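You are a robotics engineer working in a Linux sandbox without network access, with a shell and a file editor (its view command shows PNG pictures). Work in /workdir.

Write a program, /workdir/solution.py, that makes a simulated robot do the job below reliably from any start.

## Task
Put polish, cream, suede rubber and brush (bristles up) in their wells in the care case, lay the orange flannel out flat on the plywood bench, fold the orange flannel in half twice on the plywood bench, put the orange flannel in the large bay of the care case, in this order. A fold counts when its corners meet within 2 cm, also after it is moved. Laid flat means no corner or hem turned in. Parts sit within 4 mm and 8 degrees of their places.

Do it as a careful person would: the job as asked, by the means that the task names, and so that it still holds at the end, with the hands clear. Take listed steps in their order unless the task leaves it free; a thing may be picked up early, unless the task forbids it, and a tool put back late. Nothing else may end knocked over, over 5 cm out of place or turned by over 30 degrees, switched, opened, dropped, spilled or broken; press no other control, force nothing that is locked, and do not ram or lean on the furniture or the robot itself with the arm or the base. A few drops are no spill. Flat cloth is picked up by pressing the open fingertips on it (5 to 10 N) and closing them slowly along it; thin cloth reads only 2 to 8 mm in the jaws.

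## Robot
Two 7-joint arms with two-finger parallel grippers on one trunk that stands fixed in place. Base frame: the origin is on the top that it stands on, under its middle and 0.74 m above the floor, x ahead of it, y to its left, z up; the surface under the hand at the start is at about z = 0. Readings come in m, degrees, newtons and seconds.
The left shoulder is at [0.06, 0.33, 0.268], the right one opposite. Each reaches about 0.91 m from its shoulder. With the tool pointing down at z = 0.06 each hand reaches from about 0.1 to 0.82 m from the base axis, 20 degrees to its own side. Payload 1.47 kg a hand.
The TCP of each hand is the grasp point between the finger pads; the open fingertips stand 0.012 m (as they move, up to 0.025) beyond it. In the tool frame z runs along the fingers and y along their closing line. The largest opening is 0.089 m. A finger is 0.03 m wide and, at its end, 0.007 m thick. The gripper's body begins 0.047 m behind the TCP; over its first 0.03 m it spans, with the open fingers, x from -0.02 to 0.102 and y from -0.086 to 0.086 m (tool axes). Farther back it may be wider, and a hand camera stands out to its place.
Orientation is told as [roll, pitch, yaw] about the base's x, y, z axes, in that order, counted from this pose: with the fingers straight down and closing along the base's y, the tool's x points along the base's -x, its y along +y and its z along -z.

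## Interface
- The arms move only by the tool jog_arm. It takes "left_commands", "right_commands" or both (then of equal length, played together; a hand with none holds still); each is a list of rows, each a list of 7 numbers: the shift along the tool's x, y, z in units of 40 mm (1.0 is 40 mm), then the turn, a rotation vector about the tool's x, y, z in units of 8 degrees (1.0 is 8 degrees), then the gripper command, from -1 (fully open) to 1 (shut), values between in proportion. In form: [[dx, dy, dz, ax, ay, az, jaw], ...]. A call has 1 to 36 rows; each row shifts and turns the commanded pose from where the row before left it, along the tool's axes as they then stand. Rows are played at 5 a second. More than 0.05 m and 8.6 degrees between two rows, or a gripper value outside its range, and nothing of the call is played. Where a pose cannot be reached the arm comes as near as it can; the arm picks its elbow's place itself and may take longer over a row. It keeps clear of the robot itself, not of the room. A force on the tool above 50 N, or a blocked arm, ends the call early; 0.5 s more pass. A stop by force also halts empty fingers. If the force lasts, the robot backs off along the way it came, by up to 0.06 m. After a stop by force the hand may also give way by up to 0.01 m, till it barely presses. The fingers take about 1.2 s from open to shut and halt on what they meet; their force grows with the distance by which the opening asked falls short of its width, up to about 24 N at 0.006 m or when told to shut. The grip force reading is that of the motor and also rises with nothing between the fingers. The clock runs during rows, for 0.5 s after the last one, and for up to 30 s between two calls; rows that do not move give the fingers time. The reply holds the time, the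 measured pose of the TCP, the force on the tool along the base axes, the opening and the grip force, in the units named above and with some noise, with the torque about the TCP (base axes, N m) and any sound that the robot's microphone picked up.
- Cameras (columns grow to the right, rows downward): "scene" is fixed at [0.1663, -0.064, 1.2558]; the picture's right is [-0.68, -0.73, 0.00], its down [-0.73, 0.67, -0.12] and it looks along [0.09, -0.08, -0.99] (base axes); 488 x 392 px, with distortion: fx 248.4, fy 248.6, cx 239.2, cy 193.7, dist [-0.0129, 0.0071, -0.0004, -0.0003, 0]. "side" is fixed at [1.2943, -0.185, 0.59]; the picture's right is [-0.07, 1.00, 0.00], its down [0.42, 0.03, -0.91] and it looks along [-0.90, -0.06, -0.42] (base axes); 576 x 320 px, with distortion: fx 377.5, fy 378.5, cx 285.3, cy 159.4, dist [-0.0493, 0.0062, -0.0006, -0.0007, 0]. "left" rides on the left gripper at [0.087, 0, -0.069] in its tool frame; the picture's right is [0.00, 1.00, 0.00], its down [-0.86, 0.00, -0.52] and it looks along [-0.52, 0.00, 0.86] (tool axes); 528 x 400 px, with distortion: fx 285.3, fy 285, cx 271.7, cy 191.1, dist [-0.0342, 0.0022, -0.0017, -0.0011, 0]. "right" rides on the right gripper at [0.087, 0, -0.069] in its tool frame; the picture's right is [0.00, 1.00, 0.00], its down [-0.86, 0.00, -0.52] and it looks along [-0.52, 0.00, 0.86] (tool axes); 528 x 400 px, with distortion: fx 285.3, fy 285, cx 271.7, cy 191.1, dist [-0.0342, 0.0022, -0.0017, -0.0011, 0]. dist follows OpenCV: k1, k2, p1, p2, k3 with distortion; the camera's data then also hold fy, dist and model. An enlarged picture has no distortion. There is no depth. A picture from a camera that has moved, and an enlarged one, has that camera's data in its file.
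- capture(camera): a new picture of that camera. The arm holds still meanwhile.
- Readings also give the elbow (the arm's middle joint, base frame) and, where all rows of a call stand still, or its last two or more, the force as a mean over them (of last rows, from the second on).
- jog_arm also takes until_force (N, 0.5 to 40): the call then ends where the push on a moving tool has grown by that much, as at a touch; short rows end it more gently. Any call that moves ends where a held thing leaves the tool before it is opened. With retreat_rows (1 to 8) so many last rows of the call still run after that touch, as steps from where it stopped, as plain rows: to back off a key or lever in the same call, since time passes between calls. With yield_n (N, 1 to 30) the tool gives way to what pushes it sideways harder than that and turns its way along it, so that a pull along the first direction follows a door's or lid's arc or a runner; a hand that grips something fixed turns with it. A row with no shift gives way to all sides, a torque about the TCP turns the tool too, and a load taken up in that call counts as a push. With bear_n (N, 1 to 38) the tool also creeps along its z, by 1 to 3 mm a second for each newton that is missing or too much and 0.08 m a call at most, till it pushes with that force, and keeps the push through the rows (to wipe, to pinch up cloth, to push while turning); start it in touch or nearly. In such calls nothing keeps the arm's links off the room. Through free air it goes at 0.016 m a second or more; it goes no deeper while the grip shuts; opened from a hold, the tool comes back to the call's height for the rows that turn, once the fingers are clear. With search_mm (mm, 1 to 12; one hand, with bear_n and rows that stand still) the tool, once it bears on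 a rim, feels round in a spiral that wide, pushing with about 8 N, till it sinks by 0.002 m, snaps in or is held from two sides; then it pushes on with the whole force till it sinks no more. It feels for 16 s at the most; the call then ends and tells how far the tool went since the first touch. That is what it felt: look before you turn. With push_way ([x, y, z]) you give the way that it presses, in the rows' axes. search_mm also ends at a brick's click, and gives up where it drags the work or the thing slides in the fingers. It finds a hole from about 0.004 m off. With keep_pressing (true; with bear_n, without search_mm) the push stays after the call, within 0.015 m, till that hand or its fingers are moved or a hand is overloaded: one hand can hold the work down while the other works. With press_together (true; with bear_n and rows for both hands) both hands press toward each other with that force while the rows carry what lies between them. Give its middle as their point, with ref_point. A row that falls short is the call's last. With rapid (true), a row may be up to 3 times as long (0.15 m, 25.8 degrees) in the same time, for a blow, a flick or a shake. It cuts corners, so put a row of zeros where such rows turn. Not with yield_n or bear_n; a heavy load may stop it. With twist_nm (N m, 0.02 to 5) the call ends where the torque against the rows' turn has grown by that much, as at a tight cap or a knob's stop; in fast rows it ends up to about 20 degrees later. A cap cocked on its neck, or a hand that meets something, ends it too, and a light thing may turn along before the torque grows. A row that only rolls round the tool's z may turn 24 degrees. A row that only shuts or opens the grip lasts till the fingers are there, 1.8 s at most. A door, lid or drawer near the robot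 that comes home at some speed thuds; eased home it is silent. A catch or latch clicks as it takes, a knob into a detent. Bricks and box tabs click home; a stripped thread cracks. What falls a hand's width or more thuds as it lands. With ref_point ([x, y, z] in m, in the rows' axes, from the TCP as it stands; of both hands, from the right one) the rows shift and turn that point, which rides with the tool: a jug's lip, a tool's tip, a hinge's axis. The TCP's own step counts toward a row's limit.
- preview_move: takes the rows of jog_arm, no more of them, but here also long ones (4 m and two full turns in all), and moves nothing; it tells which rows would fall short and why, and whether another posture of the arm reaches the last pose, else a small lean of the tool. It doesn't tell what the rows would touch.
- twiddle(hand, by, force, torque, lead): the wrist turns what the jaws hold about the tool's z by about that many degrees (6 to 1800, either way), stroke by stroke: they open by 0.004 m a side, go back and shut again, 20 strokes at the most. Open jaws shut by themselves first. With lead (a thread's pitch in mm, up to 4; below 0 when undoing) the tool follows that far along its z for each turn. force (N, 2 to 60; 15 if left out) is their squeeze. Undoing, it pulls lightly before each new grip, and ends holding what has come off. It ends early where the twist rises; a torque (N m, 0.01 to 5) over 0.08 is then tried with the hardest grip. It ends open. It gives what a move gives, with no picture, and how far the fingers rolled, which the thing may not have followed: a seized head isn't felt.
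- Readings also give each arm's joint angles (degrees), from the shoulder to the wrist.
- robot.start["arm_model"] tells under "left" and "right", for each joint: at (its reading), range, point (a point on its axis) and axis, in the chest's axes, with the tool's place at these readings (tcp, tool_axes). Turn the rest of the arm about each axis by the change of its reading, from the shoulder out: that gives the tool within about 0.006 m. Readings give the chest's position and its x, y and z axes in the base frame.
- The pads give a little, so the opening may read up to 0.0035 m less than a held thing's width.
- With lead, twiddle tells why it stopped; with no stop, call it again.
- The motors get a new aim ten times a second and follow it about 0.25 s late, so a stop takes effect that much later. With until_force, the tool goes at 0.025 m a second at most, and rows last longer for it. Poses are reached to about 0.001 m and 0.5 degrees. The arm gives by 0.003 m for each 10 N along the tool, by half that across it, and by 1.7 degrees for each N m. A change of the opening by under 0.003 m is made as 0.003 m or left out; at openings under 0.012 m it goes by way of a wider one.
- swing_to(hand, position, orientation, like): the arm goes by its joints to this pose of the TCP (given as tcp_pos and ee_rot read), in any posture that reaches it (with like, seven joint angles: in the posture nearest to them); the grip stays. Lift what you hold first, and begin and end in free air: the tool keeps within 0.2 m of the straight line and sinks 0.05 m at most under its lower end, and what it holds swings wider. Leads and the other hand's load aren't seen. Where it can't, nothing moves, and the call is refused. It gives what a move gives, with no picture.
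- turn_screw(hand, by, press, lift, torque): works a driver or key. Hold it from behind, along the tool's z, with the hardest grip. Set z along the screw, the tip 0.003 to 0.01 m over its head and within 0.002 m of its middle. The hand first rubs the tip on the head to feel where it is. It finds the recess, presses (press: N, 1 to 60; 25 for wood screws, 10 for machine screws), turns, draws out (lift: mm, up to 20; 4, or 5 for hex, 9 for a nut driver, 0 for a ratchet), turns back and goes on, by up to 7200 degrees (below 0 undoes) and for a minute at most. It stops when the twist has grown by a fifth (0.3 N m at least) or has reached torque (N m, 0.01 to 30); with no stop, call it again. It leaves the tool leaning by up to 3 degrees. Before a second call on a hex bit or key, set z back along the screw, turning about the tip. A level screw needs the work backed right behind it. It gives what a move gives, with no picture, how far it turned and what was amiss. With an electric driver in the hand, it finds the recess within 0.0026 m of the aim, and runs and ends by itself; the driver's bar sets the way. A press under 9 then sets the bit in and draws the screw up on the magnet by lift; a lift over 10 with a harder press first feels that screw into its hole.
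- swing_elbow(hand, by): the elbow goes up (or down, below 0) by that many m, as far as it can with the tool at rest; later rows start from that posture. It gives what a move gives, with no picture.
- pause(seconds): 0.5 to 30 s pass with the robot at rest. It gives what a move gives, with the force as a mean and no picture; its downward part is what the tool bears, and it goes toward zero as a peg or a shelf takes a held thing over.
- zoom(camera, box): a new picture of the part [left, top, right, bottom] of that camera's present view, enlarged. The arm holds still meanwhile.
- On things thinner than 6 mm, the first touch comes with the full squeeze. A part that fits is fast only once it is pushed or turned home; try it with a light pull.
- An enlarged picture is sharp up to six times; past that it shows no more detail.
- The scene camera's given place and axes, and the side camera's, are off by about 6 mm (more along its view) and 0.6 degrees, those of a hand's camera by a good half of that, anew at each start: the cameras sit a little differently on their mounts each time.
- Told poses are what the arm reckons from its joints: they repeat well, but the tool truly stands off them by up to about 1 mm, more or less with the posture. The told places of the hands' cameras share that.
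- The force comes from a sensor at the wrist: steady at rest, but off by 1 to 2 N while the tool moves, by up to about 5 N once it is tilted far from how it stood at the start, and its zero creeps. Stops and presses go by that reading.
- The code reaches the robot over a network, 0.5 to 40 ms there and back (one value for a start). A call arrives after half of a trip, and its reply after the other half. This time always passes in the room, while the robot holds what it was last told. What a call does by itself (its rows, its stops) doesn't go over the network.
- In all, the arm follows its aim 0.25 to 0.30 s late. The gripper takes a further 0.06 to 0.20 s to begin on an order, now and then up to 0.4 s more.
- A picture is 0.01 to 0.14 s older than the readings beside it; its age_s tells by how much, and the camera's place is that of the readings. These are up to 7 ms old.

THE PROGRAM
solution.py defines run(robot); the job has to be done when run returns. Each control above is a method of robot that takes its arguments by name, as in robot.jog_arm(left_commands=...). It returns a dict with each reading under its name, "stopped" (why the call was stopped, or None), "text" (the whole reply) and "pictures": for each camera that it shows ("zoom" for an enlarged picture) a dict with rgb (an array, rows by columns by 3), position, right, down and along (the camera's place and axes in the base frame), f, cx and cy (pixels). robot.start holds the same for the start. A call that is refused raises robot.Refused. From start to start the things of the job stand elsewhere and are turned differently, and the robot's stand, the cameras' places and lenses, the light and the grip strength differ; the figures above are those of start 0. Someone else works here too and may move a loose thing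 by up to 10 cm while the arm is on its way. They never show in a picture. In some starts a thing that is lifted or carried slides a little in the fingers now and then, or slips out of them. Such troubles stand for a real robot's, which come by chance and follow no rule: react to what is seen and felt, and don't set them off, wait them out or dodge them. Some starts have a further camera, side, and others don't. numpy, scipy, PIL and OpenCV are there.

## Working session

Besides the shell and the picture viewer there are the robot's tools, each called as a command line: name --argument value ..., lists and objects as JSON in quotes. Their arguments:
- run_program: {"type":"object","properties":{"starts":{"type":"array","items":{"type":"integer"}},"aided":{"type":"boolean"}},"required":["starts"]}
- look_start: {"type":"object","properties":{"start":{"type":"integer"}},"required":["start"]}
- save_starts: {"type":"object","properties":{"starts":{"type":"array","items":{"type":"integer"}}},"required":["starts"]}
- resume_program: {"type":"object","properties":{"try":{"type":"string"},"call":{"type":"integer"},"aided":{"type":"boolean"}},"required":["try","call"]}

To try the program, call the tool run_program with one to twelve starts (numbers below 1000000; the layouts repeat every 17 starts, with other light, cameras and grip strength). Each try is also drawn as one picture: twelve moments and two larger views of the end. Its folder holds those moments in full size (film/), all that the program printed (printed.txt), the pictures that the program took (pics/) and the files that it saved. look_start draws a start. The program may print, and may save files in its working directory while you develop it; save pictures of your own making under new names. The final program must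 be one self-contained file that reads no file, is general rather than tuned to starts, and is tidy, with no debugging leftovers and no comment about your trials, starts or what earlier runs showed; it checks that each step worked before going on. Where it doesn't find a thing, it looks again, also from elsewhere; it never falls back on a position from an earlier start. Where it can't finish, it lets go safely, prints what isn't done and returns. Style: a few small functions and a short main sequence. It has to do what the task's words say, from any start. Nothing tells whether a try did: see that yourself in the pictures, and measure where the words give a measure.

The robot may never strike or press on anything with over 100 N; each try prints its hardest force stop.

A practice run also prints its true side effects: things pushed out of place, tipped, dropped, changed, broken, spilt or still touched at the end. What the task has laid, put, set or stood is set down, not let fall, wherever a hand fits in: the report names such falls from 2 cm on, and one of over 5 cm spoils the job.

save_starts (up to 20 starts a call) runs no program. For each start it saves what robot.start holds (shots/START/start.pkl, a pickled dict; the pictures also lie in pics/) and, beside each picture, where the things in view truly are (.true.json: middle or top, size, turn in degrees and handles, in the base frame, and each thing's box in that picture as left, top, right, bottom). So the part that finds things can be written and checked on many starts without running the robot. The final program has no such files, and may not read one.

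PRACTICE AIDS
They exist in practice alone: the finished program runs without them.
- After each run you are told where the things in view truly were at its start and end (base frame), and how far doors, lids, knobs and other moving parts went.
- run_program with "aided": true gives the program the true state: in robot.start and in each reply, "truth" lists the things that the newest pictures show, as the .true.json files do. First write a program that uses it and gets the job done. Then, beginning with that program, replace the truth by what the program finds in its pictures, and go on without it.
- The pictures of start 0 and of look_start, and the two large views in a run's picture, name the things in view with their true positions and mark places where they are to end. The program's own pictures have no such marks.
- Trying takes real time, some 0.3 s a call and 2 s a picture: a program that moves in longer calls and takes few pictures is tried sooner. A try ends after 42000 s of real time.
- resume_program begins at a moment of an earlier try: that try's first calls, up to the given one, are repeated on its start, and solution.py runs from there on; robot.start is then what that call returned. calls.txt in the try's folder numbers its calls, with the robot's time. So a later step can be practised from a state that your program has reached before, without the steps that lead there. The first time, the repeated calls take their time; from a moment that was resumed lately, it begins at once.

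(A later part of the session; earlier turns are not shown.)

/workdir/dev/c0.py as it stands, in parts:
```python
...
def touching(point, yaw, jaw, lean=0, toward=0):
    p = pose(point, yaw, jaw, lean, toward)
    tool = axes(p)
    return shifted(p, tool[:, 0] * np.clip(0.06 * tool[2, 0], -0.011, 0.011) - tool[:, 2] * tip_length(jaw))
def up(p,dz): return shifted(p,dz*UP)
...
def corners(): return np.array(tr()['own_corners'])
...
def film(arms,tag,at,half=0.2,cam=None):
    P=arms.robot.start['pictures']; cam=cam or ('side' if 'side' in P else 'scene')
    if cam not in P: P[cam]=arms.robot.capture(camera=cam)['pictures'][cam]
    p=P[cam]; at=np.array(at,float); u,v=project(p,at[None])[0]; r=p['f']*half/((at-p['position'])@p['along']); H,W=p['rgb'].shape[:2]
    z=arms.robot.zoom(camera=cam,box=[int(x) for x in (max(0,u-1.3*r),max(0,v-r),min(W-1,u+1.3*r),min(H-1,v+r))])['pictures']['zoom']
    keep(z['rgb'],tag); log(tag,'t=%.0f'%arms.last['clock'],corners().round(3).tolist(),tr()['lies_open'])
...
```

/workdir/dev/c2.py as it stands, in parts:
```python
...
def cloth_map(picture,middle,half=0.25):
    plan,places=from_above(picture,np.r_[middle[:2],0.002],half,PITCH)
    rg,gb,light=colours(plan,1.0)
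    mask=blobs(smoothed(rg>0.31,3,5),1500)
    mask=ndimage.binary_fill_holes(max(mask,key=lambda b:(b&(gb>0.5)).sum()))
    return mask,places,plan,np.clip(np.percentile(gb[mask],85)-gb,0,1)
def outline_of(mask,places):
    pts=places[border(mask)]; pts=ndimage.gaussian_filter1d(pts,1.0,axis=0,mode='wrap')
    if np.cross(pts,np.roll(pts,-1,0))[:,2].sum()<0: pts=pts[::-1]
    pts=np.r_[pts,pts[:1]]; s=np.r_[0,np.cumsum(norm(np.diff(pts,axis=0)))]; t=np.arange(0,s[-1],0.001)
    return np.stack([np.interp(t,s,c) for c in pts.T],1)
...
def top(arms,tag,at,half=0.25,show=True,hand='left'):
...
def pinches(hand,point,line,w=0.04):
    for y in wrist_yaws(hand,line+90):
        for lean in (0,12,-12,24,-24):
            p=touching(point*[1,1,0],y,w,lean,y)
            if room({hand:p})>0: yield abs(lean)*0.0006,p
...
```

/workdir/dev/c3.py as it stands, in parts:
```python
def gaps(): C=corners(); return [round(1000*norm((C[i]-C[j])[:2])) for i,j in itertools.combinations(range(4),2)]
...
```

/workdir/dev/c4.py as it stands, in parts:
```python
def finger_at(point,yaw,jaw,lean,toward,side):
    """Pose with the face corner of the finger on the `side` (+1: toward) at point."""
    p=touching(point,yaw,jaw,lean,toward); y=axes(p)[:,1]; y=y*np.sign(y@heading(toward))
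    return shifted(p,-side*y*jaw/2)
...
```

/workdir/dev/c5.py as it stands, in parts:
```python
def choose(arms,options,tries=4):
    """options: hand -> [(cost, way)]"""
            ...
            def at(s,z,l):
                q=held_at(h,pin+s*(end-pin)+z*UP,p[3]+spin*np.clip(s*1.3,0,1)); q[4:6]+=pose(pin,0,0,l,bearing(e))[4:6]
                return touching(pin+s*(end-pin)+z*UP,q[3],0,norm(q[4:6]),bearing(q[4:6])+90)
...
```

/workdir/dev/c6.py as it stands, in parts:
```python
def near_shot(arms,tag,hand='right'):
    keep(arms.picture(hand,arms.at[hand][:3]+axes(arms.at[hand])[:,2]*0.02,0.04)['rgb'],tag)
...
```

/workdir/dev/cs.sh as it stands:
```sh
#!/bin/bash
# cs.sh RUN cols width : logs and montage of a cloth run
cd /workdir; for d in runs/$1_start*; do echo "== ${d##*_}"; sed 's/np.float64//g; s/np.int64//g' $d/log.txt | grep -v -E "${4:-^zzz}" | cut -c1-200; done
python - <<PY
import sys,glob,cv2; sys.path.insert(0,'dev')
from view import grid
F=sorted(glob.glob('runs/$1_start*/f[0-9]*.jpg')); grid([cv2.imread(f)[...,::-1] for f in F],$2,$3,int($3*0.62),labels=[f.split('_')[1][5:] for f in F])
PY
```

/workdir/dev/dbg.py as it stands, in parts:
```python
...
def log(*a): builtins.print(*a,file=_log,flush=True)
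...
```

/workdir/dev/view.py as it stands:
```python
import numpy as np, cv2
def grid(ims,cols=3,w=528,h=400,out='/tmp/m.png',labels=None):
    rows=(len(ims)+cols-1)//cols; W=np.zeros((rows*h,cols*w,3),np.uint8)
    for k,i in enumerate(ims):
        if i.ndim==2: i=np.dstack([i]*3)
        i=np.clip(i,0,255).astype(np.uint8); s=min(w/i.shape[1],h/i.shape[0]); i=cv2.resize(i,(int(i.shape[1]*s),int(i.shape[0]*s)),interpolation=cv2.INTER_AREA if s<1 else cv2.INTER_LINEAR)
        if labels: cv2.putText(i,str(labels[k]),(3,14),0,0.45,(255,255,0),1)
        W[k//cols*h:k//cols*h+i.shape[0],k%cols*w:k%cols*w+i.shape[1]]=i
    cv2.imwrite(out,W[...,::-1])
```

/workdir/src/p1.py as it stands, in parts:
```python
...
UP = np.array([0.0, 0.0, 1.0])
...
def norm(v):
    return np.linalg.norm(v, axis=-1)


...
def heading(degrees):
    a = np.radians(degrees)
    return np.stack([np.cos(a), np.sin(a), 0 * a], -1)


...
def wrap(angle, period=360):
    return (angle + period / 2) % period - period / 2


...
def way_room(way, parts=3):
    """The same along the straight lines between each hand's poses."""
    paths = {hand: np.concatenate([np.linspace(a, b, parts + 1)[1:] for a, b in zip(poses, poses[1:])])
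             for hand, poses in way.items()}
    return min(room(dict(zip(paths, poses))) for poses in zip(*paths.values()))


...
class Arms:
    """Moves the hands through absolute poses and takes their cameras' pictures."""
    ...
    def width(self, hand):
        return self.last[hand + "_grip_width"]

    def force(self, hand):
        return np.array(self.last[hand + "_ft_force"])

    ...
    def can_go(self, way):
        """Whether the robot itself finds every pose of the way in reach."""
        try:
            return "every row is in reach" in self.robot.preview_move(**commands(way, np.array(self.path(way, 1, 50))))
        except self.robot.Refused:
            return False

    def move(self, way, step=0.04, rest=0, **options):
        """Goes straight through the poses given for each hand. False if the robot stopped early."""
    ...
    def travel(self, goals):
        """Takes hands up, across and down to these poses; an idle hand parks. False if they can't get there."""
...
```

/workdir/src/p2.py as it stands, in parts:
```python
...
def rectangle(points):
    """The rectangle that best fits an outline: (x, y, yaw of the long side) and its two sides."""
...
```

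View /tmp/m.png

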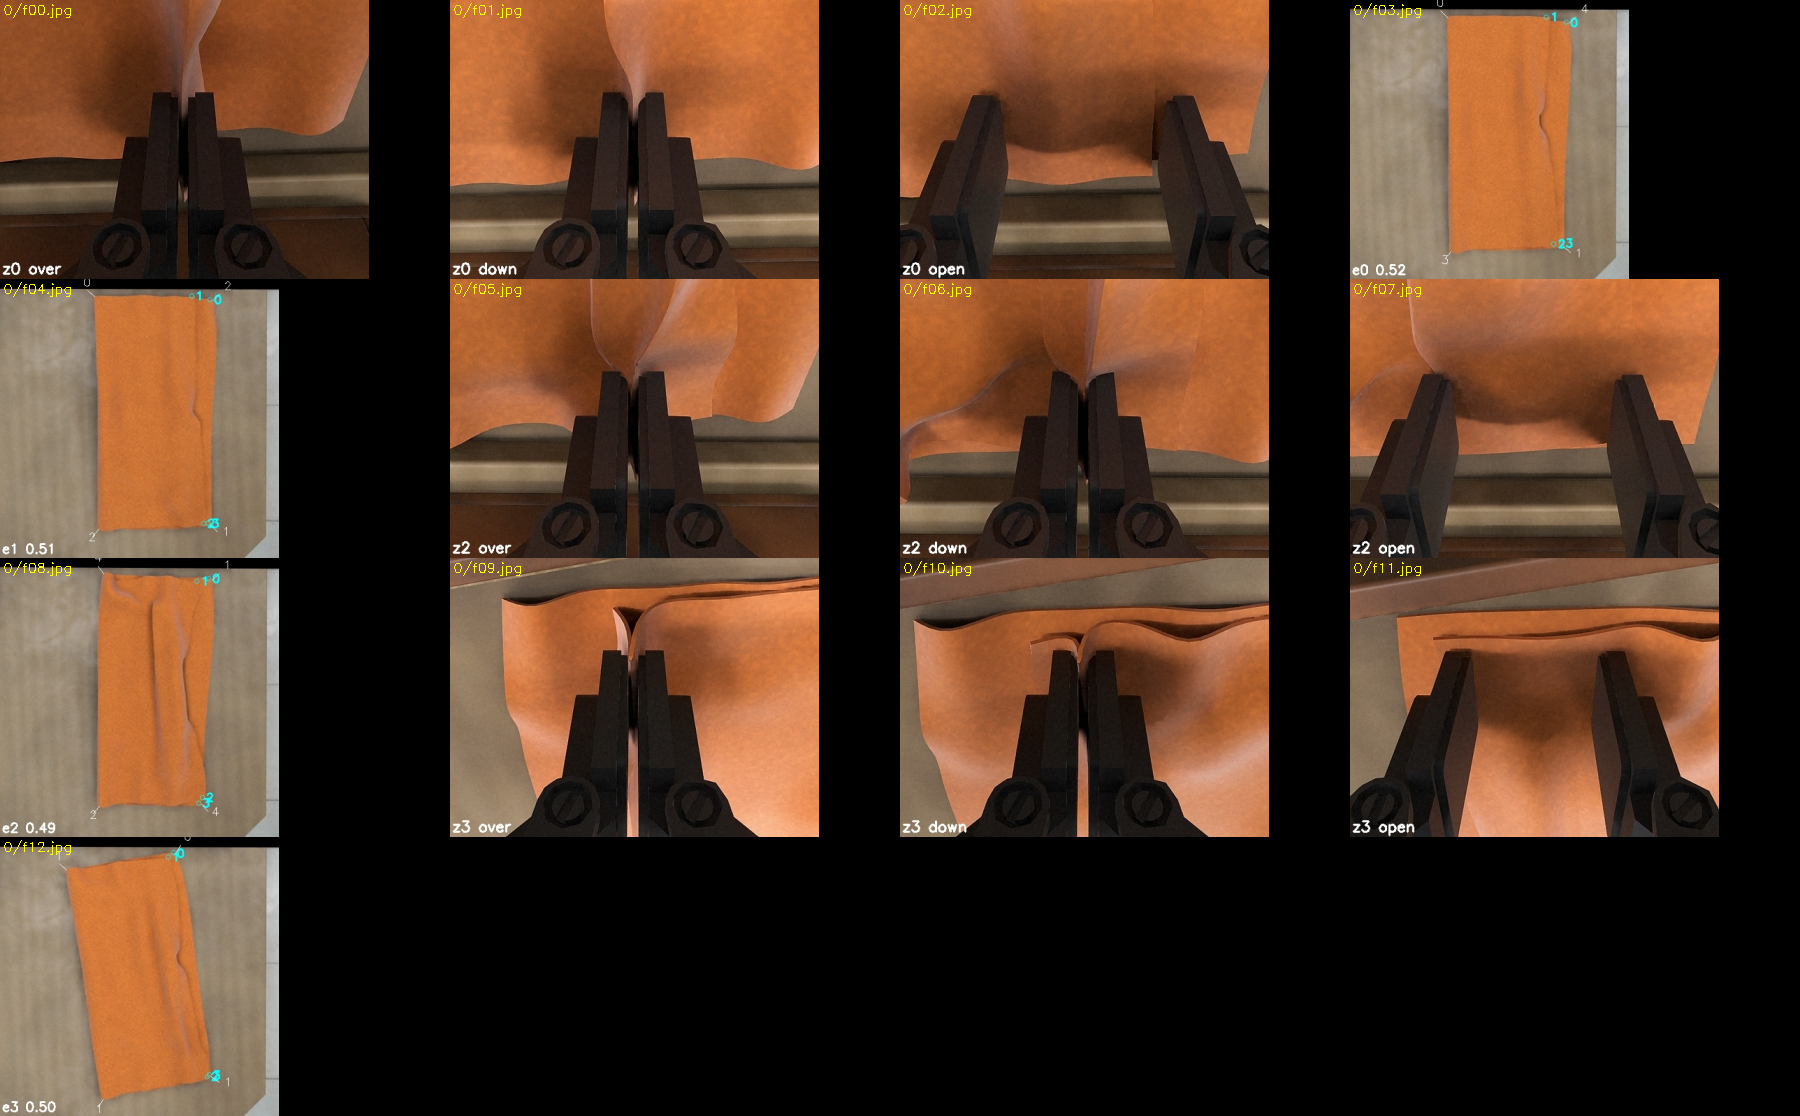

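```bash
cd /workdir; tail -2 runs/040_start0/calls.txt | cut -c1-200; cat > dev/c7.py <<'EOF'
def look_rect(arms,tag,at,half=0.2,hand='left',show=True):
    C,T=top(arms,tag,at,half,show,hand); pic=pickle.load(open('top_%s.pkl'%tag,'rb'))[0]
    mask,pl,plan,slope=cloth_map(pic,at,half); box,size=rectangle(outline_of(mask,pl)); log('  rect',box,size,'corners',C.round(3).tolist())
    return box,size
def shove2(arms,a,b,line,spin,w=0.07,force=4):
    opts={'left':[(c+0.00002*abs(p[3]-180),[up(p,0.06),p,touching(b*[1,1,0],p[3]+spin,w)]) for l in (line,line+90) for c,p in pinches('left',a,l,w) if c==0]}
    wy=choose(arms,opts); p,q=wy['left'][1:]; hand='left'
    arms.move({hand:up(p,0.02)},step=0.02); arms.move({hand:up(p,0.008)},step=0.006)
    arms.move({hand:arms.at[hand]},rest=3,bear_n=force); q[2]=arms.at[hand][2]
    arms.move({hand:q},step=0.008,rest=2,bear_n=force); log('  shoved',(arms.at[hand]-q)[:4],arms.force(hand))
    arms.move({hand:up(arms.at[hand],0.04)},step=0.015)
def to_edge(arms,tag,view,M,out,over,period):
    for k in range(3):
        box,size=look_rect(arms,'%s%d'%(tag,k),view,0.22 if period==180 else 0.15,show=k>0)
        spin=wrap(out-box[2],period); L=size[0] if abs(wrap(box[2]+spin-out,180))<45 else size[1]
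        c=np.r_[box[:2],0]; goal=M+(over-L/2)*heading(out); view=goal
        if abs((goal-c)@heading(out))<0.003 and norm(goal-c)<0.008 and abs(spin)<2.5: break
        shove2(arms,c,goal,box[2],spin)
    return c,L,out-spin
def grip_edge(arms,at,out,tag,yaw=135,lean=50,hand='left'):
    f=lambda o,z,j:finger_at(at+o*heading(out)+z*UP,yaw,j,lean,out+180,-1)
    wy=[f(0.035,0.1,0.06),f(0.035,-0.032,0.06),f(0,-0.032,0.06),f(0,-0.012,0.045),f(0,0.002,0.03),f(0,0.005,0.009),f(0,0.005,0)]
    assert arms.travel({hand:wy[0]}) and arms.can_go({hand:wy[1:]})
    assert arms.move({hand:wy[1]},step=0.02); assert arms.move({hand:wy[2]},step=0.012,rest=2); film(arms,tag+' in',at,0.06,'side')
    assert arms.move({hand:wy[3:]},step=0.006,rest=5); film(arms,tag+' shut %.1f'%(arms.width(hand)*1e3),at,0.06,'side'); log('  grip',arms.force(hand))
    arms.holding.add(hand)
def fold2(arms,M,out,tag):
    c,L,way=to_edge(arms,tag+'s',np.array([0.44,0.19,0]),M,out,0.024,180); o=heading(out)
    hem=c+L/2*heading(way); tip=hem-((hem-M)@o-0.004)*o; depth=(hem-tip)@o
    grip_edge(arms,tip,out,tag); C=corners(); low=C[np.argsort(C@o)[:2]].mean(0)*[1,1,0]; far=c-L/2*heading(way); log('  low moved',low-far)
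    end=far+depth*o
    P=[touching((tip+(end-tip)*s)+z*UP,135,0,l,out+180) for s,z,l in [(0.03,0.025,45),(0.2,0.075,25),(0.5,0.115,0),(0.75,0.075,-25),(0.93,0.03,-38),(1,0.012,-40)]]
    log('  room',way_room({'left':P}),arms.can_go({'left':P}))
    arms.move({'left':P[:3]},step=0.012,rest=2); film(arms,tag+' apex',(tip+end)/2+0.04*UP,0.12,'side')
    arms.move({'left':P[3:]},step=0.012,rest=2); film(arms,tag+' down',end+0.04*o,0.1,'side')
    f=lambda j,d=0,z=0:finger_at(end-d*o+(0.012+z)*UP,135,j,40,out,-1)
    arms.move({'left':[f(0.01),f(0.02),f(0.03)]},rest=2); near_shot(arms,tag+' open','left')
    arms.move({'left':[f(0.03,0.03,0.003),f(0.03,0.045,0.05)]},step=0.008); arms.holding.clear()
    return look_rect(arms,tag+'end',end+0.05*o,0.15)
def carry(arms,M,out,view,bay,tag):
    c,L,way=to_edge(arms,tag+'s',view,M,out,0.024,90); o=heading(out)
    hem=c+L/2*heading(way); tip=hem-((hem-M)@o-0.004)*o; depth=(hem-tip)@o
    grip_edge(arms,tip,out,tag); B=L-depth
    P=[touching(tip-s*o+z*UP,135,0,l,out+180) for s,z,l in [(0.005,0.03,45),(0.04,0.1,25),(0.08,0.2,10)]]
    arms.move({'left':P},step=0.012,rest=2); film(arms,tag+' hang',tip-0.08*o+0.12*UP,0.1,'side')
    e=heading(90); end=bay+(L/2-depth)*e
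    P=[touching(end+s*e+z*UP,180,0,l,270) for s,z,l in [(0.05,0.2,25),(-B+0.01,B+0.05,35),(-B-0.005,B+0.015,35),(-B+0.025,B-0.015,35),(-0.03,0.04,25),(0,0.012,20)]]
    log('  room',way_room({'left':P}),arms.can_go({'left':P}))
    arms.move({'left':P[:3]},step=0.02,rest=2); film(arms,tag+' over',bay+0.06*UP,0.12,'side')
    arms.move({'left':P[3:]},step=0.01,rest=2); film(arms,tag+' down',bay+0.03*UP,0.12,'side')
    f=lambda j,d=0,z=0:finger_at(end+d*e+(0.012+z)*UP,180,j,20,270,-1)
    arms.move({'left':[f(0.01,0.004),f(0.02,0.008),f(0.03,0.012)]},rest=2); near_shot(arms,tag+' open','left')
    arms.move({'left':[f(0.03,0.022,0.008),f(0.03,0.03,0.06)]},step=0.008); arms.holding.clear(); film(arms,tag+' off',bay+0.03*UP,0.12,'side')
EOF
cat > dev/c1.py <<'EOF'
def run(robot):
    arms=Arms(robot); case=np.array([0.442,-0.16,0]); M=case+[0.1005,0.5675,0]
    arms.robot.capture(camera='scene')
    box,size=fold2(arms,M,45,'f'); log(gaps())
    carry(arms,M,45,np.r_[box[:2],0],case+[0,-0.073,0.017],'c'); log(gaps())
EOF
dev/mk.sh dev/c0.py dev/c2.py dev/c3.py dev/c4.py dev/c5.py dev/c6.py dev/c7.py dev/c1.py
```

```text
181 277.8 s capture
182 277.8 s zoom
```

resume_program --try "040_start0" --call 182 --aided true

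```text
start 0: the program ran to its end; ended at 376 s after 85 calls; force stops 0; side effects: none; picture: runs/041_start0/film.png
truly, at the start (base frame, m): red polish tin middle [0.272, -0.315, 0.025], turned 90.0 degrees; blue cream jar middle [0.285, 0.074, 0.02], turned -176.0 degrees; shoe brush middle [0.247, -0.17, 0.028], turned 169.0 degrees; grey suede rubber middle [0.292, -0.058, 0.024], turned -130.0 degrees; orange flannel middle [0.347, 0.228, 0.019], its own corners [[0.432, 0.246, 0.001], [0.34, 0.307, 0.001], [0.243, 0.209, 0.011], [0.421, 0.149, 0.005]], 28% lying open; plywood bench top [0.202, -0.21, 0.0], turned 90.0 degrees; large bay of the care case top [0.442, -0.233, 0.017], turned 90.0 degrees; wooden care case middle [0.442, -0.16, 0.027], turned 90.0 degrees; care kit board middle [0.387, -0.16, 0.006], turned 90.0 degrees
truly, at the end (base frame, m): red polish tin middle [0.272, -0.315, 0.025], turned 90.0 degrees; blue cream jar middle [0.232, 0.068, 0.02], turned 6.0 degrees; shoe brush middle [0.247, -0.17, 0.028], turned 169.0 degrees; grey suede rubber middle [0.292, -0.058, 0.024], turned -130.0 degrees; orange flannel middle [0.448, -0.226, 0.023], its own corners [[0.517, -0.288, 0.018], [0.506, -0.3, 0.019], [0.517, -0.299, 0.018], [0.517, -0.295, 0.022]], 27% lying open; plywood bench top [0.202, -0.21, 0.0], turned 90.0 degrees; large bay of the care case top [0.442, -0.232, 0.017], turned 90.0 degrees; wooden care case middle [0.442, -0.16, 0.027], turned 90.0 degrees; care kit board middle [0.387, -0.16, 0.006], turned 90.0 degrees
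truly, parts that move: far heel margin turns from 0 (shut) to 80 (open) degrees: 74.5 at the start, 74.5 to 74.5 on the way, 74.5 at the end; near waist margin turns from 0 (shut) to 80 (open) degrees: 75.9 at the start, 75.9 to 75.9 on the way, 75.9 at the end
```

```bash
cd /workdir; dev/cs.sh 041 5 380 'plan| t=.* z '
```

```text
== start0
  rect [ 0.443   0.1972 81.4782] [0.2985 0.1477] corners [[0.485, 0.04, 0.001], [0.478, 0.047, 0.008], [0.528, 0.327, 0.007], [0.532, 0.327, 0.001]]
  shoved [-0.0009 -0.     -0.003  -0.0998] [ 0.1 -0.3  0.5]
  rect [ 0.4553  0.3211 45.4268] [0.2906 0.1495] corners [[0.401, 0.17, 0.001], [0.398, 0.179, 0.008], [0.602, 0.372, 0.0], [0.604, 0.369, -0.004]]
f in t=304 [[0.401, 0.17, 0.001], [0.398, 0.179, 0.008], [0.602, 0.372, 0.0], [0.604, 0.369, -0.004]] 0.51
f shut 2.7 t=308 [[0.401, 0.17, 0.001], [0.398, 0.179, 0.008], [0.606, 0.376, 0.01], [0.608, 0.375, 0.005]] 0.51
  grip [-0.2 -0.2  2.1]
  low moved [ 0.0462 -0.0431  0.    ]
  room 0.031249447149879244 True
f apex t=312 [[0.401, 0.17, 0.001], [0.398, 0.179, 0.008], [0.511, 0.282, 0.133], [0.516, 0.286, 0.129]] 0.29
f down t=316 [[0.399, 0.169, 0.001], [0.397, 0.176, 0.008], [0.399, 0.167, 0.015], [0.404, 0.17, 0.018]] 0.26
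  rect [ 0.4037  0.2693 45.173 ] [0.152  0.1513] corners [[0.4, 0.168, 0.001], [0.397, 0.175, 0.003], [0.4, 0.166, 0.004], [0.405, 0.168, 0.008]]
[8, 2, 5, 9, 11, 5]
  rect [ 0.4037  0.2693 45.1666] [0.1519 0.1512] corners [[0.4, 0.168, 0.001], [0.397, 0.175, 0.003], [0.4, 0.166, 0.004], [0.405, 0.168, 0.008]]
  shoved [-0.0007  0.0002  0.0001  0.4   ] [-0.2  0.1  4.2]
  rect [  0.5006   0.3748 -44.609 ] [0.1516 0.15  ] corners [[0.503, 0.27, 0.001], [0.5, 0.277, 0.003], [0.502, 0.268, 0.004], [0.507, 0.27, 0.008]]
c in t=350 [[0.503, 0.27, 0.001], [0.5, 0.277, 0.003], [0.502, 0.268, 0.004], [0.507, 0.27, 0.008]] 0.26
c shut 5.6 t=353 [[0.506, 0.274, 0.001], [0.503, 0.281, 0.004], [0.506, 0.272, 0.005], [0.512, 0.275, 0.009]] 0.25
  grip [ 0.  -0.2  2.5]
c hang t=359 [[0.542, 0.325, 0.071], [0.531, 0.322, 0.069], [0.526, 0.299, 0.07], [0.526, 0.297, 0.077]] 0.07
  room 0.03251708150597268 True
c over t=367 [[0.474, -0.292, 0.032], [0.483, -0.307, 0.038], [0.503, -0.314, 0.038], [0.504, -0.321, 0.043]] 0.11
c down t=372 [[0.517, -0.288, 0.018], [0.506, -0.3, 0.019], [0.517, -0.299, 0.018], [0.516, -0.296, 0.022]] 0.24
c off t=376 [[0.517, -0.288, 0.018], [0.506, -0.3, 0.019], [0.517, -0.299, 0.018], [0.517, -0.295, 0.022]] 0.27
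[16, 11, 7, 11, 12, 4]
```

View /tmp/m.png

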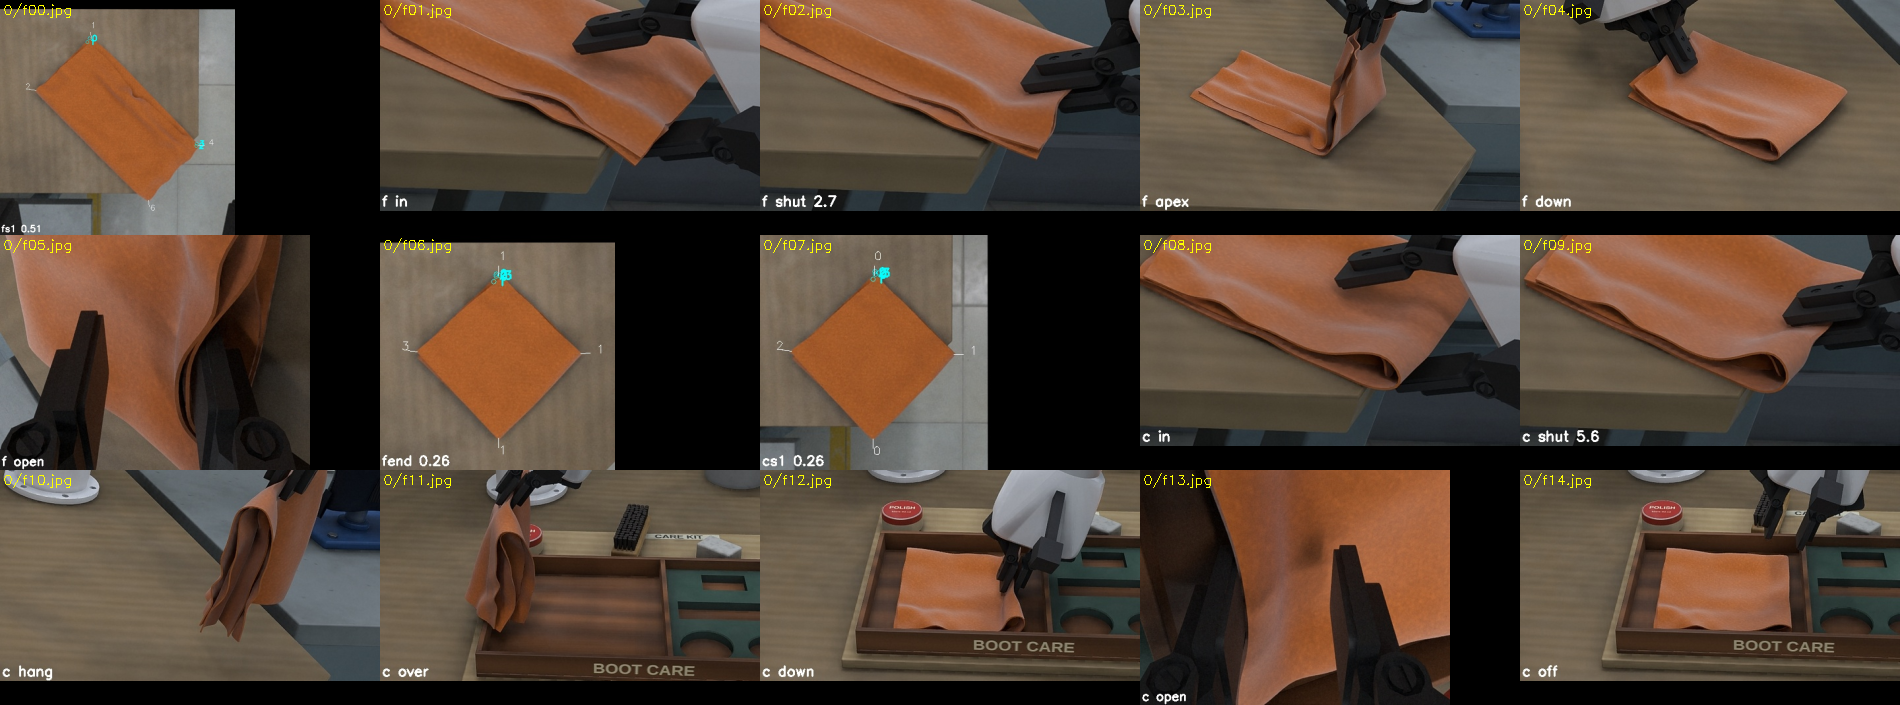

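```bash
cd /workdir; sed -n 1,150p src/p3.py
```

```text
# ---------------------------------------------------------------- the case

BOARD_TOP, CASE_FLOOR, INSERT_TOP = 0.012, 0.017, 0.027
INSERT_COLOUR = np.array([-0.26, 0.08])
INSERT_SIZE = np.array([0.196, 0.138])
# Places in the case's own frame: from the insert's middle, y away from the large bay.
WELLS = {"polish": [0.060, -0.032], "cream": [0.060, 0.034], "rubber": [-0.0705, 0], "brush": [-0.008, 0]}
BAY = [0, -0.173]
SEARCH_SPOTS = np.array([[.36, -.1, 0], [.2, 0, 0], [.3, -.3, 0], [.35, .2, 0], [.2, -.15, 0], [.48, -.2, 0],
                         [.35, -.48, 0], [.4, .36, 0], [.1, .12, 0], [.1, -.14, 0]])


def in_case(case, xy, z):
    """A point of the case, which is given as (x, y, yaw), in the base frame."""
    return [case[0], case[1], z] + turn(case[2] * UP) @ [xy[0], xy[1], 0]


def is_green(colour):
    return ndimage.binary_opening((colour[0] < -0.09) & (colour[1] > -0.08) & (colour[1] < 0.3), iterations=2)


def insert_in(picture, middle, half=0.15, pitch=0.0005):
    """The largest green patch round a point: its mask, and the map's colours and places."""
    plan, places = from_above(picture, np.r_[middle[:2], INSERT_TOP], half, pitch)
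    colour = colours(plan)
    green = blobs(is_green(colour), 0.003 / pitch**2)
    return green[0] if green else np.zeros(colour[0].shape, bool), colour, places


def wells_in(picture, case):
    """The pixel of each empty well's middle, at half its depth."""
    green, colour, places = insert_in(picture, case)
    floors = blobs(ndimage.binary_fill_holes(green) & (colour[0] > 0.03), 3000)
    middles = [places[floor].mean(0) for floor in floors]
    return {name: project(picture, middle) for name, xy in WELLS.items() for middle in middles
            if norm(middle - in_case(case, xy, INSERT_TOP)) < 0.012}


def case_near(arms, guess, hands):
    """Measures the case's (x, y, yaw) from straight above its insert; None if it is not there."""
    for _ in range(3):
        picture = next(views(arms, np.r_[guess[:2], INSERT_TOP], 0.26, 0.13, hands, slants=(0,)), None)
        green, _, places = insert_in(picture, guess) if picture else (np.zeros(1), 0, 0)
        if not green.any():
            return None
        case, size = rectangle(places[border(green)])
        if norm(case[:2] - guess[:2]) < 0.02 and np.abs(size - INSERT_SIZE).max() < 0.012:
            return case
        guess = case
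    return None


def find_case(arms, guess=None, hands=SIDE):
    """Measures the case where it was last seen, or else looks for it all over the bench."""
    case = None if guess is None else case_near(arms, guess, hands)
    for spot in np.r_[SEARCH_SPOTS, SEARCH_SPOTS[:4]]:
        for picture in itertools.islice(views(arms, spot, 0.3), int(case is None)):
            green, _, places = insert_in(picture, spot, 0.3, 0.002)
            case = case_near(arms, places[green].mean(0), hands) if green.any() else None
    if case is None:
        raise Unfinished("the care case was not found")
    return case


def case_still_at(picture, case):
    """Whether a close picture shows the green insert where it was measured."""
    plan, places = from_above(picture, np.r_[case[:2], INSERT_TOP], 0.2, 0.002)
    local = ((places - in_case(case, [0, 0], 0)) @ turn(case[2] * UP))[is_green(colours(plan)), :2]
    local = local[(np.abs(local) < INSERT_SIZE / 2 + 0.025).all(1)]
    astray = (np.abs(local) > INSERT_SIZE / 2 + 0.004).any(1)
    for name, xy in WELLS.items():
        astray |= (np.abs(local - xy) < SIZES[name][1::-1] / 2 - 0.009).all(1)
    return len(local) > 600 and astray.mean() < 0.015


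def mount_error(sightings):
    """The camera's error on its mount that makes its sightings of the wells agree, or None."""
    depth = (CASE_FLOOR + INSERT_TOP) / 2

    def misfit(error):
        places = [np.array([on_plane(remounted(picture, error), wells[name], depth)
                            for picture, wells in sightings if name in wells]) for name in WELLS]
        spread = np.concatenate([seen - seen.mean(0) for seen in places if len(seen)])
        return np.r_[spread.ravel() / 0.0003, error[:3] / 0.003, error[3:] / 0.3]

    if min(len(wells) for _, wells in sightings) < 3:
        return None
    fit = least_squares(misfit, np.zeros(6), x_scale=[0.001] * 3 + [0.1] * 3)
    return fit.x if np.abs(fit.fun).max() < 5 else None


def calibrate(arms, hand, case):
    """Learns a hand camera's colour cast and mounting error from views of the empty wells."""
    for _ in range(3):
        middle, sightings = np.r_[case[:2], INSERT_TOP], []
        for yaw, height, slant, aside in ((30, 0.24, 18, 0.05), (110, 0.2, 0, 0), (205, 0.24, 12, 0.05)):
            aim = middle + aside * heading((yaw + 90) * SIDE[hand])
            arms.travel({hand: view_pose(aim, yaw * SIDE[hand], height, slant)})
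            picture = arms.picture(hand, middle, 0.15)
            sightings.append((picture, wells_in(picture, case)))
        error = mount_error(sightings)
        if error is not None:
            green, colour, _ = insert_in(picture, case)
            arms.cast[hand] = np.r_[np.median(colour[:2, green], 1) - INSERT_COLOUR, 0]
            arms.mount[hand] = error
            return
        case = find_case(arms, case)
    raise Unfinished("the empty wells were not found")


# ---------------------------------------------------------------- seeing the parts

SIZES = {"polish": np.array([0.054, 0.054, 0.025]), "cream": np.array([0.040, 0.040, 0.042]),
         "rubber": np.array([0.050, 0.032, 0.024]), "brush": np.array([0.114, 0.034, 0.032])}
LIDS = {"polish": (0.0255, 0.0, 0.012), "cream": (0.020, 0.0115, 0.0115)}  # radius, least and most depth seen
BLOCKS = {"rubber": ([0, 0, 0], [0.0430, 0.0250, 0.0185]), "brush": ([0, 0, 0.0105], [0.0973, 0.0224, 0.008])}
ROUNDING = 0.003  # of the blocks' edges
STANCES = {"polish": [[0, 0, 0]], "cream": [[0, 0, 0], [0, 90, 0]],
           "rubber": [[0, 0, 0], [90, 0, 0], [0, 90, 0]], "brush": [[0, 0, 0], [90, 0, 0], [-90, 0, 0]]}
CORNERS = np.array(list(itertools.product((-0.5, 0.5), repeat=3)))
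RING = heading(np.arange(0, 360, 7.5))
COMPASS = RING[::2, :2]


def part_mask(name, picture):
    """Pixels of the polish's and the cream's lid, the rubber's lit faces or the brush's bristles."""
    rg, gb, light = colours(picture)
    light = light - np.median(light)
    millimetre = picture["f"] * 0.001 / picture["position"][2]
    if name == "polish":
        return smoothed((rg - 2 * gb > 0.13) & (rg > 0.15), millimetre, 2 * millimetre)
    if name == "cream":
        return smoothed((rg + gb < -0.3) & (gb < -0.15), millimetre, millimetre)
    if name == "rubber":
        return smoothed((np.abs(rg) < 0.08) & (np.abs(gb) < 0.045) & (light > -0.1), millimetre, 5 * millimetre)
    detail = np.abs(light - cv2.GaussianBlur(light, (0, 0), max(1.8, millimetre)))
    rough = smoothed(cv2.GaussianBlur(detail, (0, 0), 1.5 * millimetre) > 0.022, 12 * millimetre, 0)
    dark = light + 1.3 * np.maximum(0, rg + gb - 0.12) < -0.12
    grey = (np.abs(rg - 0.06) < 0.17) & (np.abs(gb - 0.04) < 0.15)
    bristles = smoothed(rough & dark & grey, 3 * millimetre, 6 * millimetre)
    core = smoothed(ndimage.binary_fill_holes(bristles), 6 * millimetre, 13 * millimetre)
    return bristles & (ndimage.distance_transform_edt(~core) < 4.5 * millimetre) & core.any()


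def outlines(name, picture):
    """(pixel hull, rough place) of each patch in the picture that may be this part."""
    found, length = [], SIZES[name].max()
    patches = blobs(part_mask(name, picture), 40)
    hulls = [cv2.convexHull(np.argwhere(patch)[:, ::-1].astype("f4"))[:, 0] for patch in patches]
    for own in hulls:
```

```bash
cd /workdir; cat src/p4.py; cat dev/x3.py
```

```text
# ---------------------------------------------------------------- packing the parts

GRIP_HEIGHTS = {"polish": 0.0155, "cream": 0.024, "rubber": 0.0135, "brush": 0.0085}  # of the fingertips
CARRY_HEIGHT = 0.066  # of a carried part's underside
BOARD = [-0.055, -0.1, 0.34, 0.38, BOARD_TOP]  # blocks in the case's frame: middle, size, top
CASE_BLOCKS = [BOARD, [0, 0, 0.2, 0.14, INSERT_TOP], [0, -0.1, 0.21, 0.35, CASE_FLOOR],
               *([x, -0.1, 0.007, 0.35, 0.042] for x in (-0.1015, 0.1015)),
               *([0, y, 0.21, 0.007, 0.042] for y in (-0.2715, -0.0725, 0.0715))]


def solids(case, parts):
    """(middle, axes, size, is round) of all that a finger must not hit."""
    blocks = [(in_case(case, (x, y), 0), turn(case[2] * UP), np.array([long, wide, 2 * top]), False)
              for x, y, long, wide, top in CASE_BLOCKS]
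    return blocks + [(middle, frame, SIZES[name], name in LIDS) for name, (middle, frame) in parts.items()]


def clearance(p, things):
    """The least distance of the fingers and the gripper's body from these solids and the bench."""
    end, half = tip_length(p[6]), p[6] / 2
    fingers = [[x, side * (half + thick), end - back] for x in np.linspace(-0.015, 0.015, 5) for side in (-1, 1)
               for thick, back in ((0, 0), (0.007, 0), (0.007, 0.008), (0.015, 0.01), (0.016, 0.02), (0.02, 0.035))]
    body = list(itertools.product((-0.02, 0.04, 0.1), (-0.02, 0.02), [-0.047])) + [(0, -.07, -.04), (0, .07, -.04)]
    points = p[:3] + np.r_[fingers, body] @ axes(p).T
    least = points[:, 2].min()
    for middle, frame, size, is_round in things:
        local = np.abs((points - middle) @ frame)
        if is_round:
            local[:, :2] = np.c_[norm(local[:, :2]), np.zeros(len(local))]
        beyond = local - size / 2
        least = min(least, (norm(np.maximum(beyond, 0)) + np.minimum(beyond.max(1), 0)).min())
    return least


def closing_lines(name, frame):
    """(direction, width) of each nearly level line along which the jaws can shut on a part."""
    if name in BLOCKS:
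        return [(line, size) for line, size in zip(frame.T, SIZES[name]) if size < 0.07 and abs(line[2]) < 0.6]
    lying = tilt(frame[:, 2]) > 50
    return [(line, SIZES[name][0]) for line in ([unit(np.cross(frame[:, 2], UP))] if lying else RING[:24:3] @ frame.T)]


def grips(name, middle, frame):
    """Yields (fingertips' middle, fingers' direction, closing line, width, direction to be turned up, cost)."""
    size = SIZES[name]
    tops = [top for top in ([frame[:, 2], -frame[:, 2]] if name == "rubber" else [frame[:, 2]]) if tilt(top) < 125]
    for top, (line, width) in itertools.product(tops, closing_lines(name, frame)):
        sunk = min(0.003, 0.7 * size.min() - 0.02)
        if tilt(top) <= 50:
            for lean, shift in itertools.product((0, -14, 14, -26, 26), (0, -0.03, 0.03) if name == "brush" else [0]):
                along = turn(line * lean) @ -top
                edge = np.cross(line, along)
                raised = 0.01 * edge * np.sign(edge @ top) * abs(lean / 26) ** 0.5
                tip = middle + top * (GRIP_HEIGHTS[name] - size[2] / 2) + raised + shift * frame[:, 0]
                yield tip, along, line, width, top, 0.0004 * abs(lean) + 0.2 * abs(shift)
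            continue
        down = -unit(UP - line[2] * line)
        if abs(line @ top) < 0.5:  # turned upright between the jaws
            for lean in (38, 45, 52):
                along = turn(line * np.sign(line @ np.cross(top, UP)) * lean) @ -top
                yield middle + sunk * along, along, line, width, top, 0
        elif name == "brush":  # tipped so far that it settles on its back
            yield middle + sunk * down, down, line, width, unit(top - down), 0
        for lean in (0, -25, 25):  # only moved to where there is more room
            along = turn(line * lean) @ down
            yield middle + sunk * along, along, line, width, UP, 0.1 + 0.0004 * abs(lean)


def reaches(hand, tcp, tool, jaw, things):
    """Yields (merit, pose) for each winding of the wrist that has room for this place of the tool."""
    p = pose_of(tcp, tool, jaw)
    free = clearance(p, things)
    for yaw in wrist_yaws(hand, p[3], 360) if free > -0.006 else []:
        p = np.r_[p[:3], yaw, p[4:]]
        margin = min(room({**PARK, hand: q}) for q in (p, lifted(drawn_back(p, 0.07))))
        if margin > 0:
            yield min(margin, 0.025) + 5 * min(free, 0.004) + 10 * min(free, 0), p


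def half_height(name, frame):
    upward = np.abs(frame[2]) * SIZES[name] / 2
    return upward.sum() if name in BLOCKS else norm(upward[:2]) + upward[2]


def carry_way(grip, release):
    """The poses of a low carry: straight up, across, and straight down to just above the place."""
    height = max(max(grip[2], release[2]) + 0.03, release[2] - CASE_FLOOR + CARRY_HEIGHT)
    return [np.r_[p[:2], height, p[3:6], 0] for p in (grip, release)] + [with_jaw(shifted(release, 0.015 * UP), 0)]


def carry_plans(name, part, targets, things):
    """(hand, pose at the grip, pose at the release, width) of ways to bring a part to a target, the best first."""
    middle, frame = part
    options = [(merit - cost, hand, p, width, up) for tip, along, line, width, up, cost in grips(name, *part)
               for across, hand in itertools.product((line, -line), SIDE) for merit, p in reaches(
                   hand, tip - along * tip_length(width), np.c_[np.cross(across, along), across, along],
                   width + 0.016, things)]
    plans = []
    for merit, hand, p, width, up in sorted(options, key=lambda option: -option[0])[:60]:
        level, ends = turn(unit(np.cross(up, UP)) * tilt(up)), []
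        for floor, yaw in targets:
            carry = turn((yaw - bearing(level @ frame[:, 0])) * UP) @ level
            tcp = floor + UP * half_height(name, carry @ frame) + carry @ (p[:3] - middle)
            ends += [(more - 0.00004 * abs(q[3] - p[3]), q)
                     for more, q in reaches(hand, tcp, carry @ axes(p), width + 0.005, things)]
        plans += [(merit + more, hand, p, q, width) for more, q in sorted(ends, key=lambda end: -end[0])[:1]]
        if len(plans) == 20:
            break
    return [plan[1:] for plan in sorted(plans, key=lambda plan: -plan[0])]


def approach(arms, name, plans):
    """Takes a hand up to the part for the first plan that the robot can follow through. Returns that plan."""
    for hand, grip, release, width in plans:
        way = {hand: [grip, *carry_way(grip, release), release, drawn_back(release, 0.04)]}
        if way_room(way) > 0 and arms.travel({hand: with_jaw(drawn_back(grip, 0.07), OPEN)}) and arms.can_go(way):
            return hand, grip, release, width
    raise Unfinished(f"no hand has room to move the {name}")


def back_off(arms, hand, jaw):
    """Opens the jaws to this width and draws the hand back along its fingers."""
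    arms.move({hand: with_jaw(arms.at[hand], jaw)}, rest=1)
    arms.move({hand: drawn_back(arms.at[hand], 0.04)}, step=0.015)


def still_there(picture, name, part):
    found = outline_near(name, picture, part[0], 0.05)
    return found and np.abs(outline_misfit(name, *part, [(picture, found[0])])).mean() < 2.5


def pick(arms, hand, grip, width):
    """Goes down round a part and grips it. Backs off if the way is blocked or the width is wrong."""
    arms.move({hand: drawn_back(grip, 0.035)}, step=0.015, rest=2)
    if arms.move({hand: grip}, step=0.01, until_force=6) or norm((arms.at[hand] - grip)[:3]) < 0.003:
        arms.move({hand: with_jaw(arms.at[hand], 0)}, rest=2)
        if abs(arms.width(hand) - width) < 0.007:
            return True
    back_off(arms, hand, max(grip[6], arms.width(hand) + 0.008))
    return False


def lower(arms, hand, release, case=None):
    """Carries the gripped part low to its place and lowers it till it stands; into a well if the case is given."""
    *across, above = carry_way(arms.at[hand], release)
    if not arms.move({hand: across}, step=0.025) or case is not None and not case_still_at(arms.picture(hand), case):
        return False
    if arms.move({hand: above}, step=0.01, until_force=5):
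        arms.move({hand: with_jaw(shifted(release, -0.003 * UP), 0)}, step=0.003, until_force=4)
    if case is not None and 0.0055 < arms.at[hand][2] - release[2] < 0.014:
        arms.feel(hand, 6, 4)
    return arms.at[hand][2] - release[2] < 0.0055


def set_down(arms, hand, grip, release, case):
    """Sets the gripped part down at its place, or else back where it was. Returns the pose at which it let go."""
    if not lower(arms, hand, release, case) and arms.width(hand) > 0.01:
        lower(arms, hand, grip)
        arms.move({hand: shifted(arms.at[hand], -0.1 * UP)}, until_force=3)
    let_go = arms.at[hand]
    back_off(arms, hand, max(arms.width(hand) + 0.006, release[6]))
    return let_go


def is_seated(name, part, case):
    middle, frame = part
    off = middle - in_case(case, WELLS[name], CASE_FLOOR + SIZES[name][2] / 2)
    askew = abs(wrap(bearing(frame[:, 0]) - case[2] - 90, 180)) if name in BLOCKS else 0
    return norm(off[:2]) < 0.0035 and abs(off[2]) < 0.004 and abs(frame[2, 2]) > 0.995 and askew < 6


def targets_for(name, frame, case):
    """(point of the floor, yaw) for a level part in its well, or for a tilted one in the large bay."""
    if abs(frame[2, 2]) > 0.995:
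        yaws = (90, 270) if name in BLOCKS else range(0, 360, 15)
        return True, [(in_case(case, WELLS[name], CASE_FLOOR), case[2] + yaw) for yaw in yaws]
    return False, [(in_case(case, np.add(BAY, [-0.01, 0.01]), CASE_FLOOR), yaw) for yaw in range(0, 360, 30)]


def pack(arms, name, parts, case):
    """Seats a part in its well, first standing it up in the large bay if need be. Returns the case's place."""
    doubted = None
    for _ in range(12):
        part = parts[name]
        if is_seated(name, part, case) or is_seated(name, part, case := find_case(arms, case)):
            return case
        to_well, targets = targets_for(name, part[1], case)
        things = solids(case, {other: place for other, place in parts.items() if other != name})
        hand, grip, release, width = approach(arms, name, carry_plans(name, part, targets, things))
        unmoved = doubted is not None and norm(doubted - part[0]) < 0.004
        if not (unmoved or still_there(arms.picture(hand), name, part)):
            doubted = part[0]
        elif pick(arms, hand, grip, width):
            let_go = set_down(arms, hand, grip, release, case if to_well else None)
            parts[name] = np.r_[(let_go[:3] + axes(let_go)[:, 2] * tip_length(width))[:2], 0.03], part[1]
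        parts[name] = find_part(arms, name, parts, case)
    raise Unfinished(f"the {name} is not in its well")


def pack_parts(arms):
    """Finds the case and the parts and seats them in the task's order. Returns the case's place."""
    case = find_case(arms)
    for hand in SIDE:
        calibrate(arms, hand, case)
    parts = {}
    for name in WELLS:
        parts[name] = find_part(arms, name, parts, case)
    for name in WELLS:
        case = pack(arms, name, parts, case)
    return case


def run(robot):
    arms=Arms(robot)
    try: case=pack_parts(arms); arms.travel({}); log('DONE',case)
    except Unfinished as e: log('UNFINISHED',e)
```

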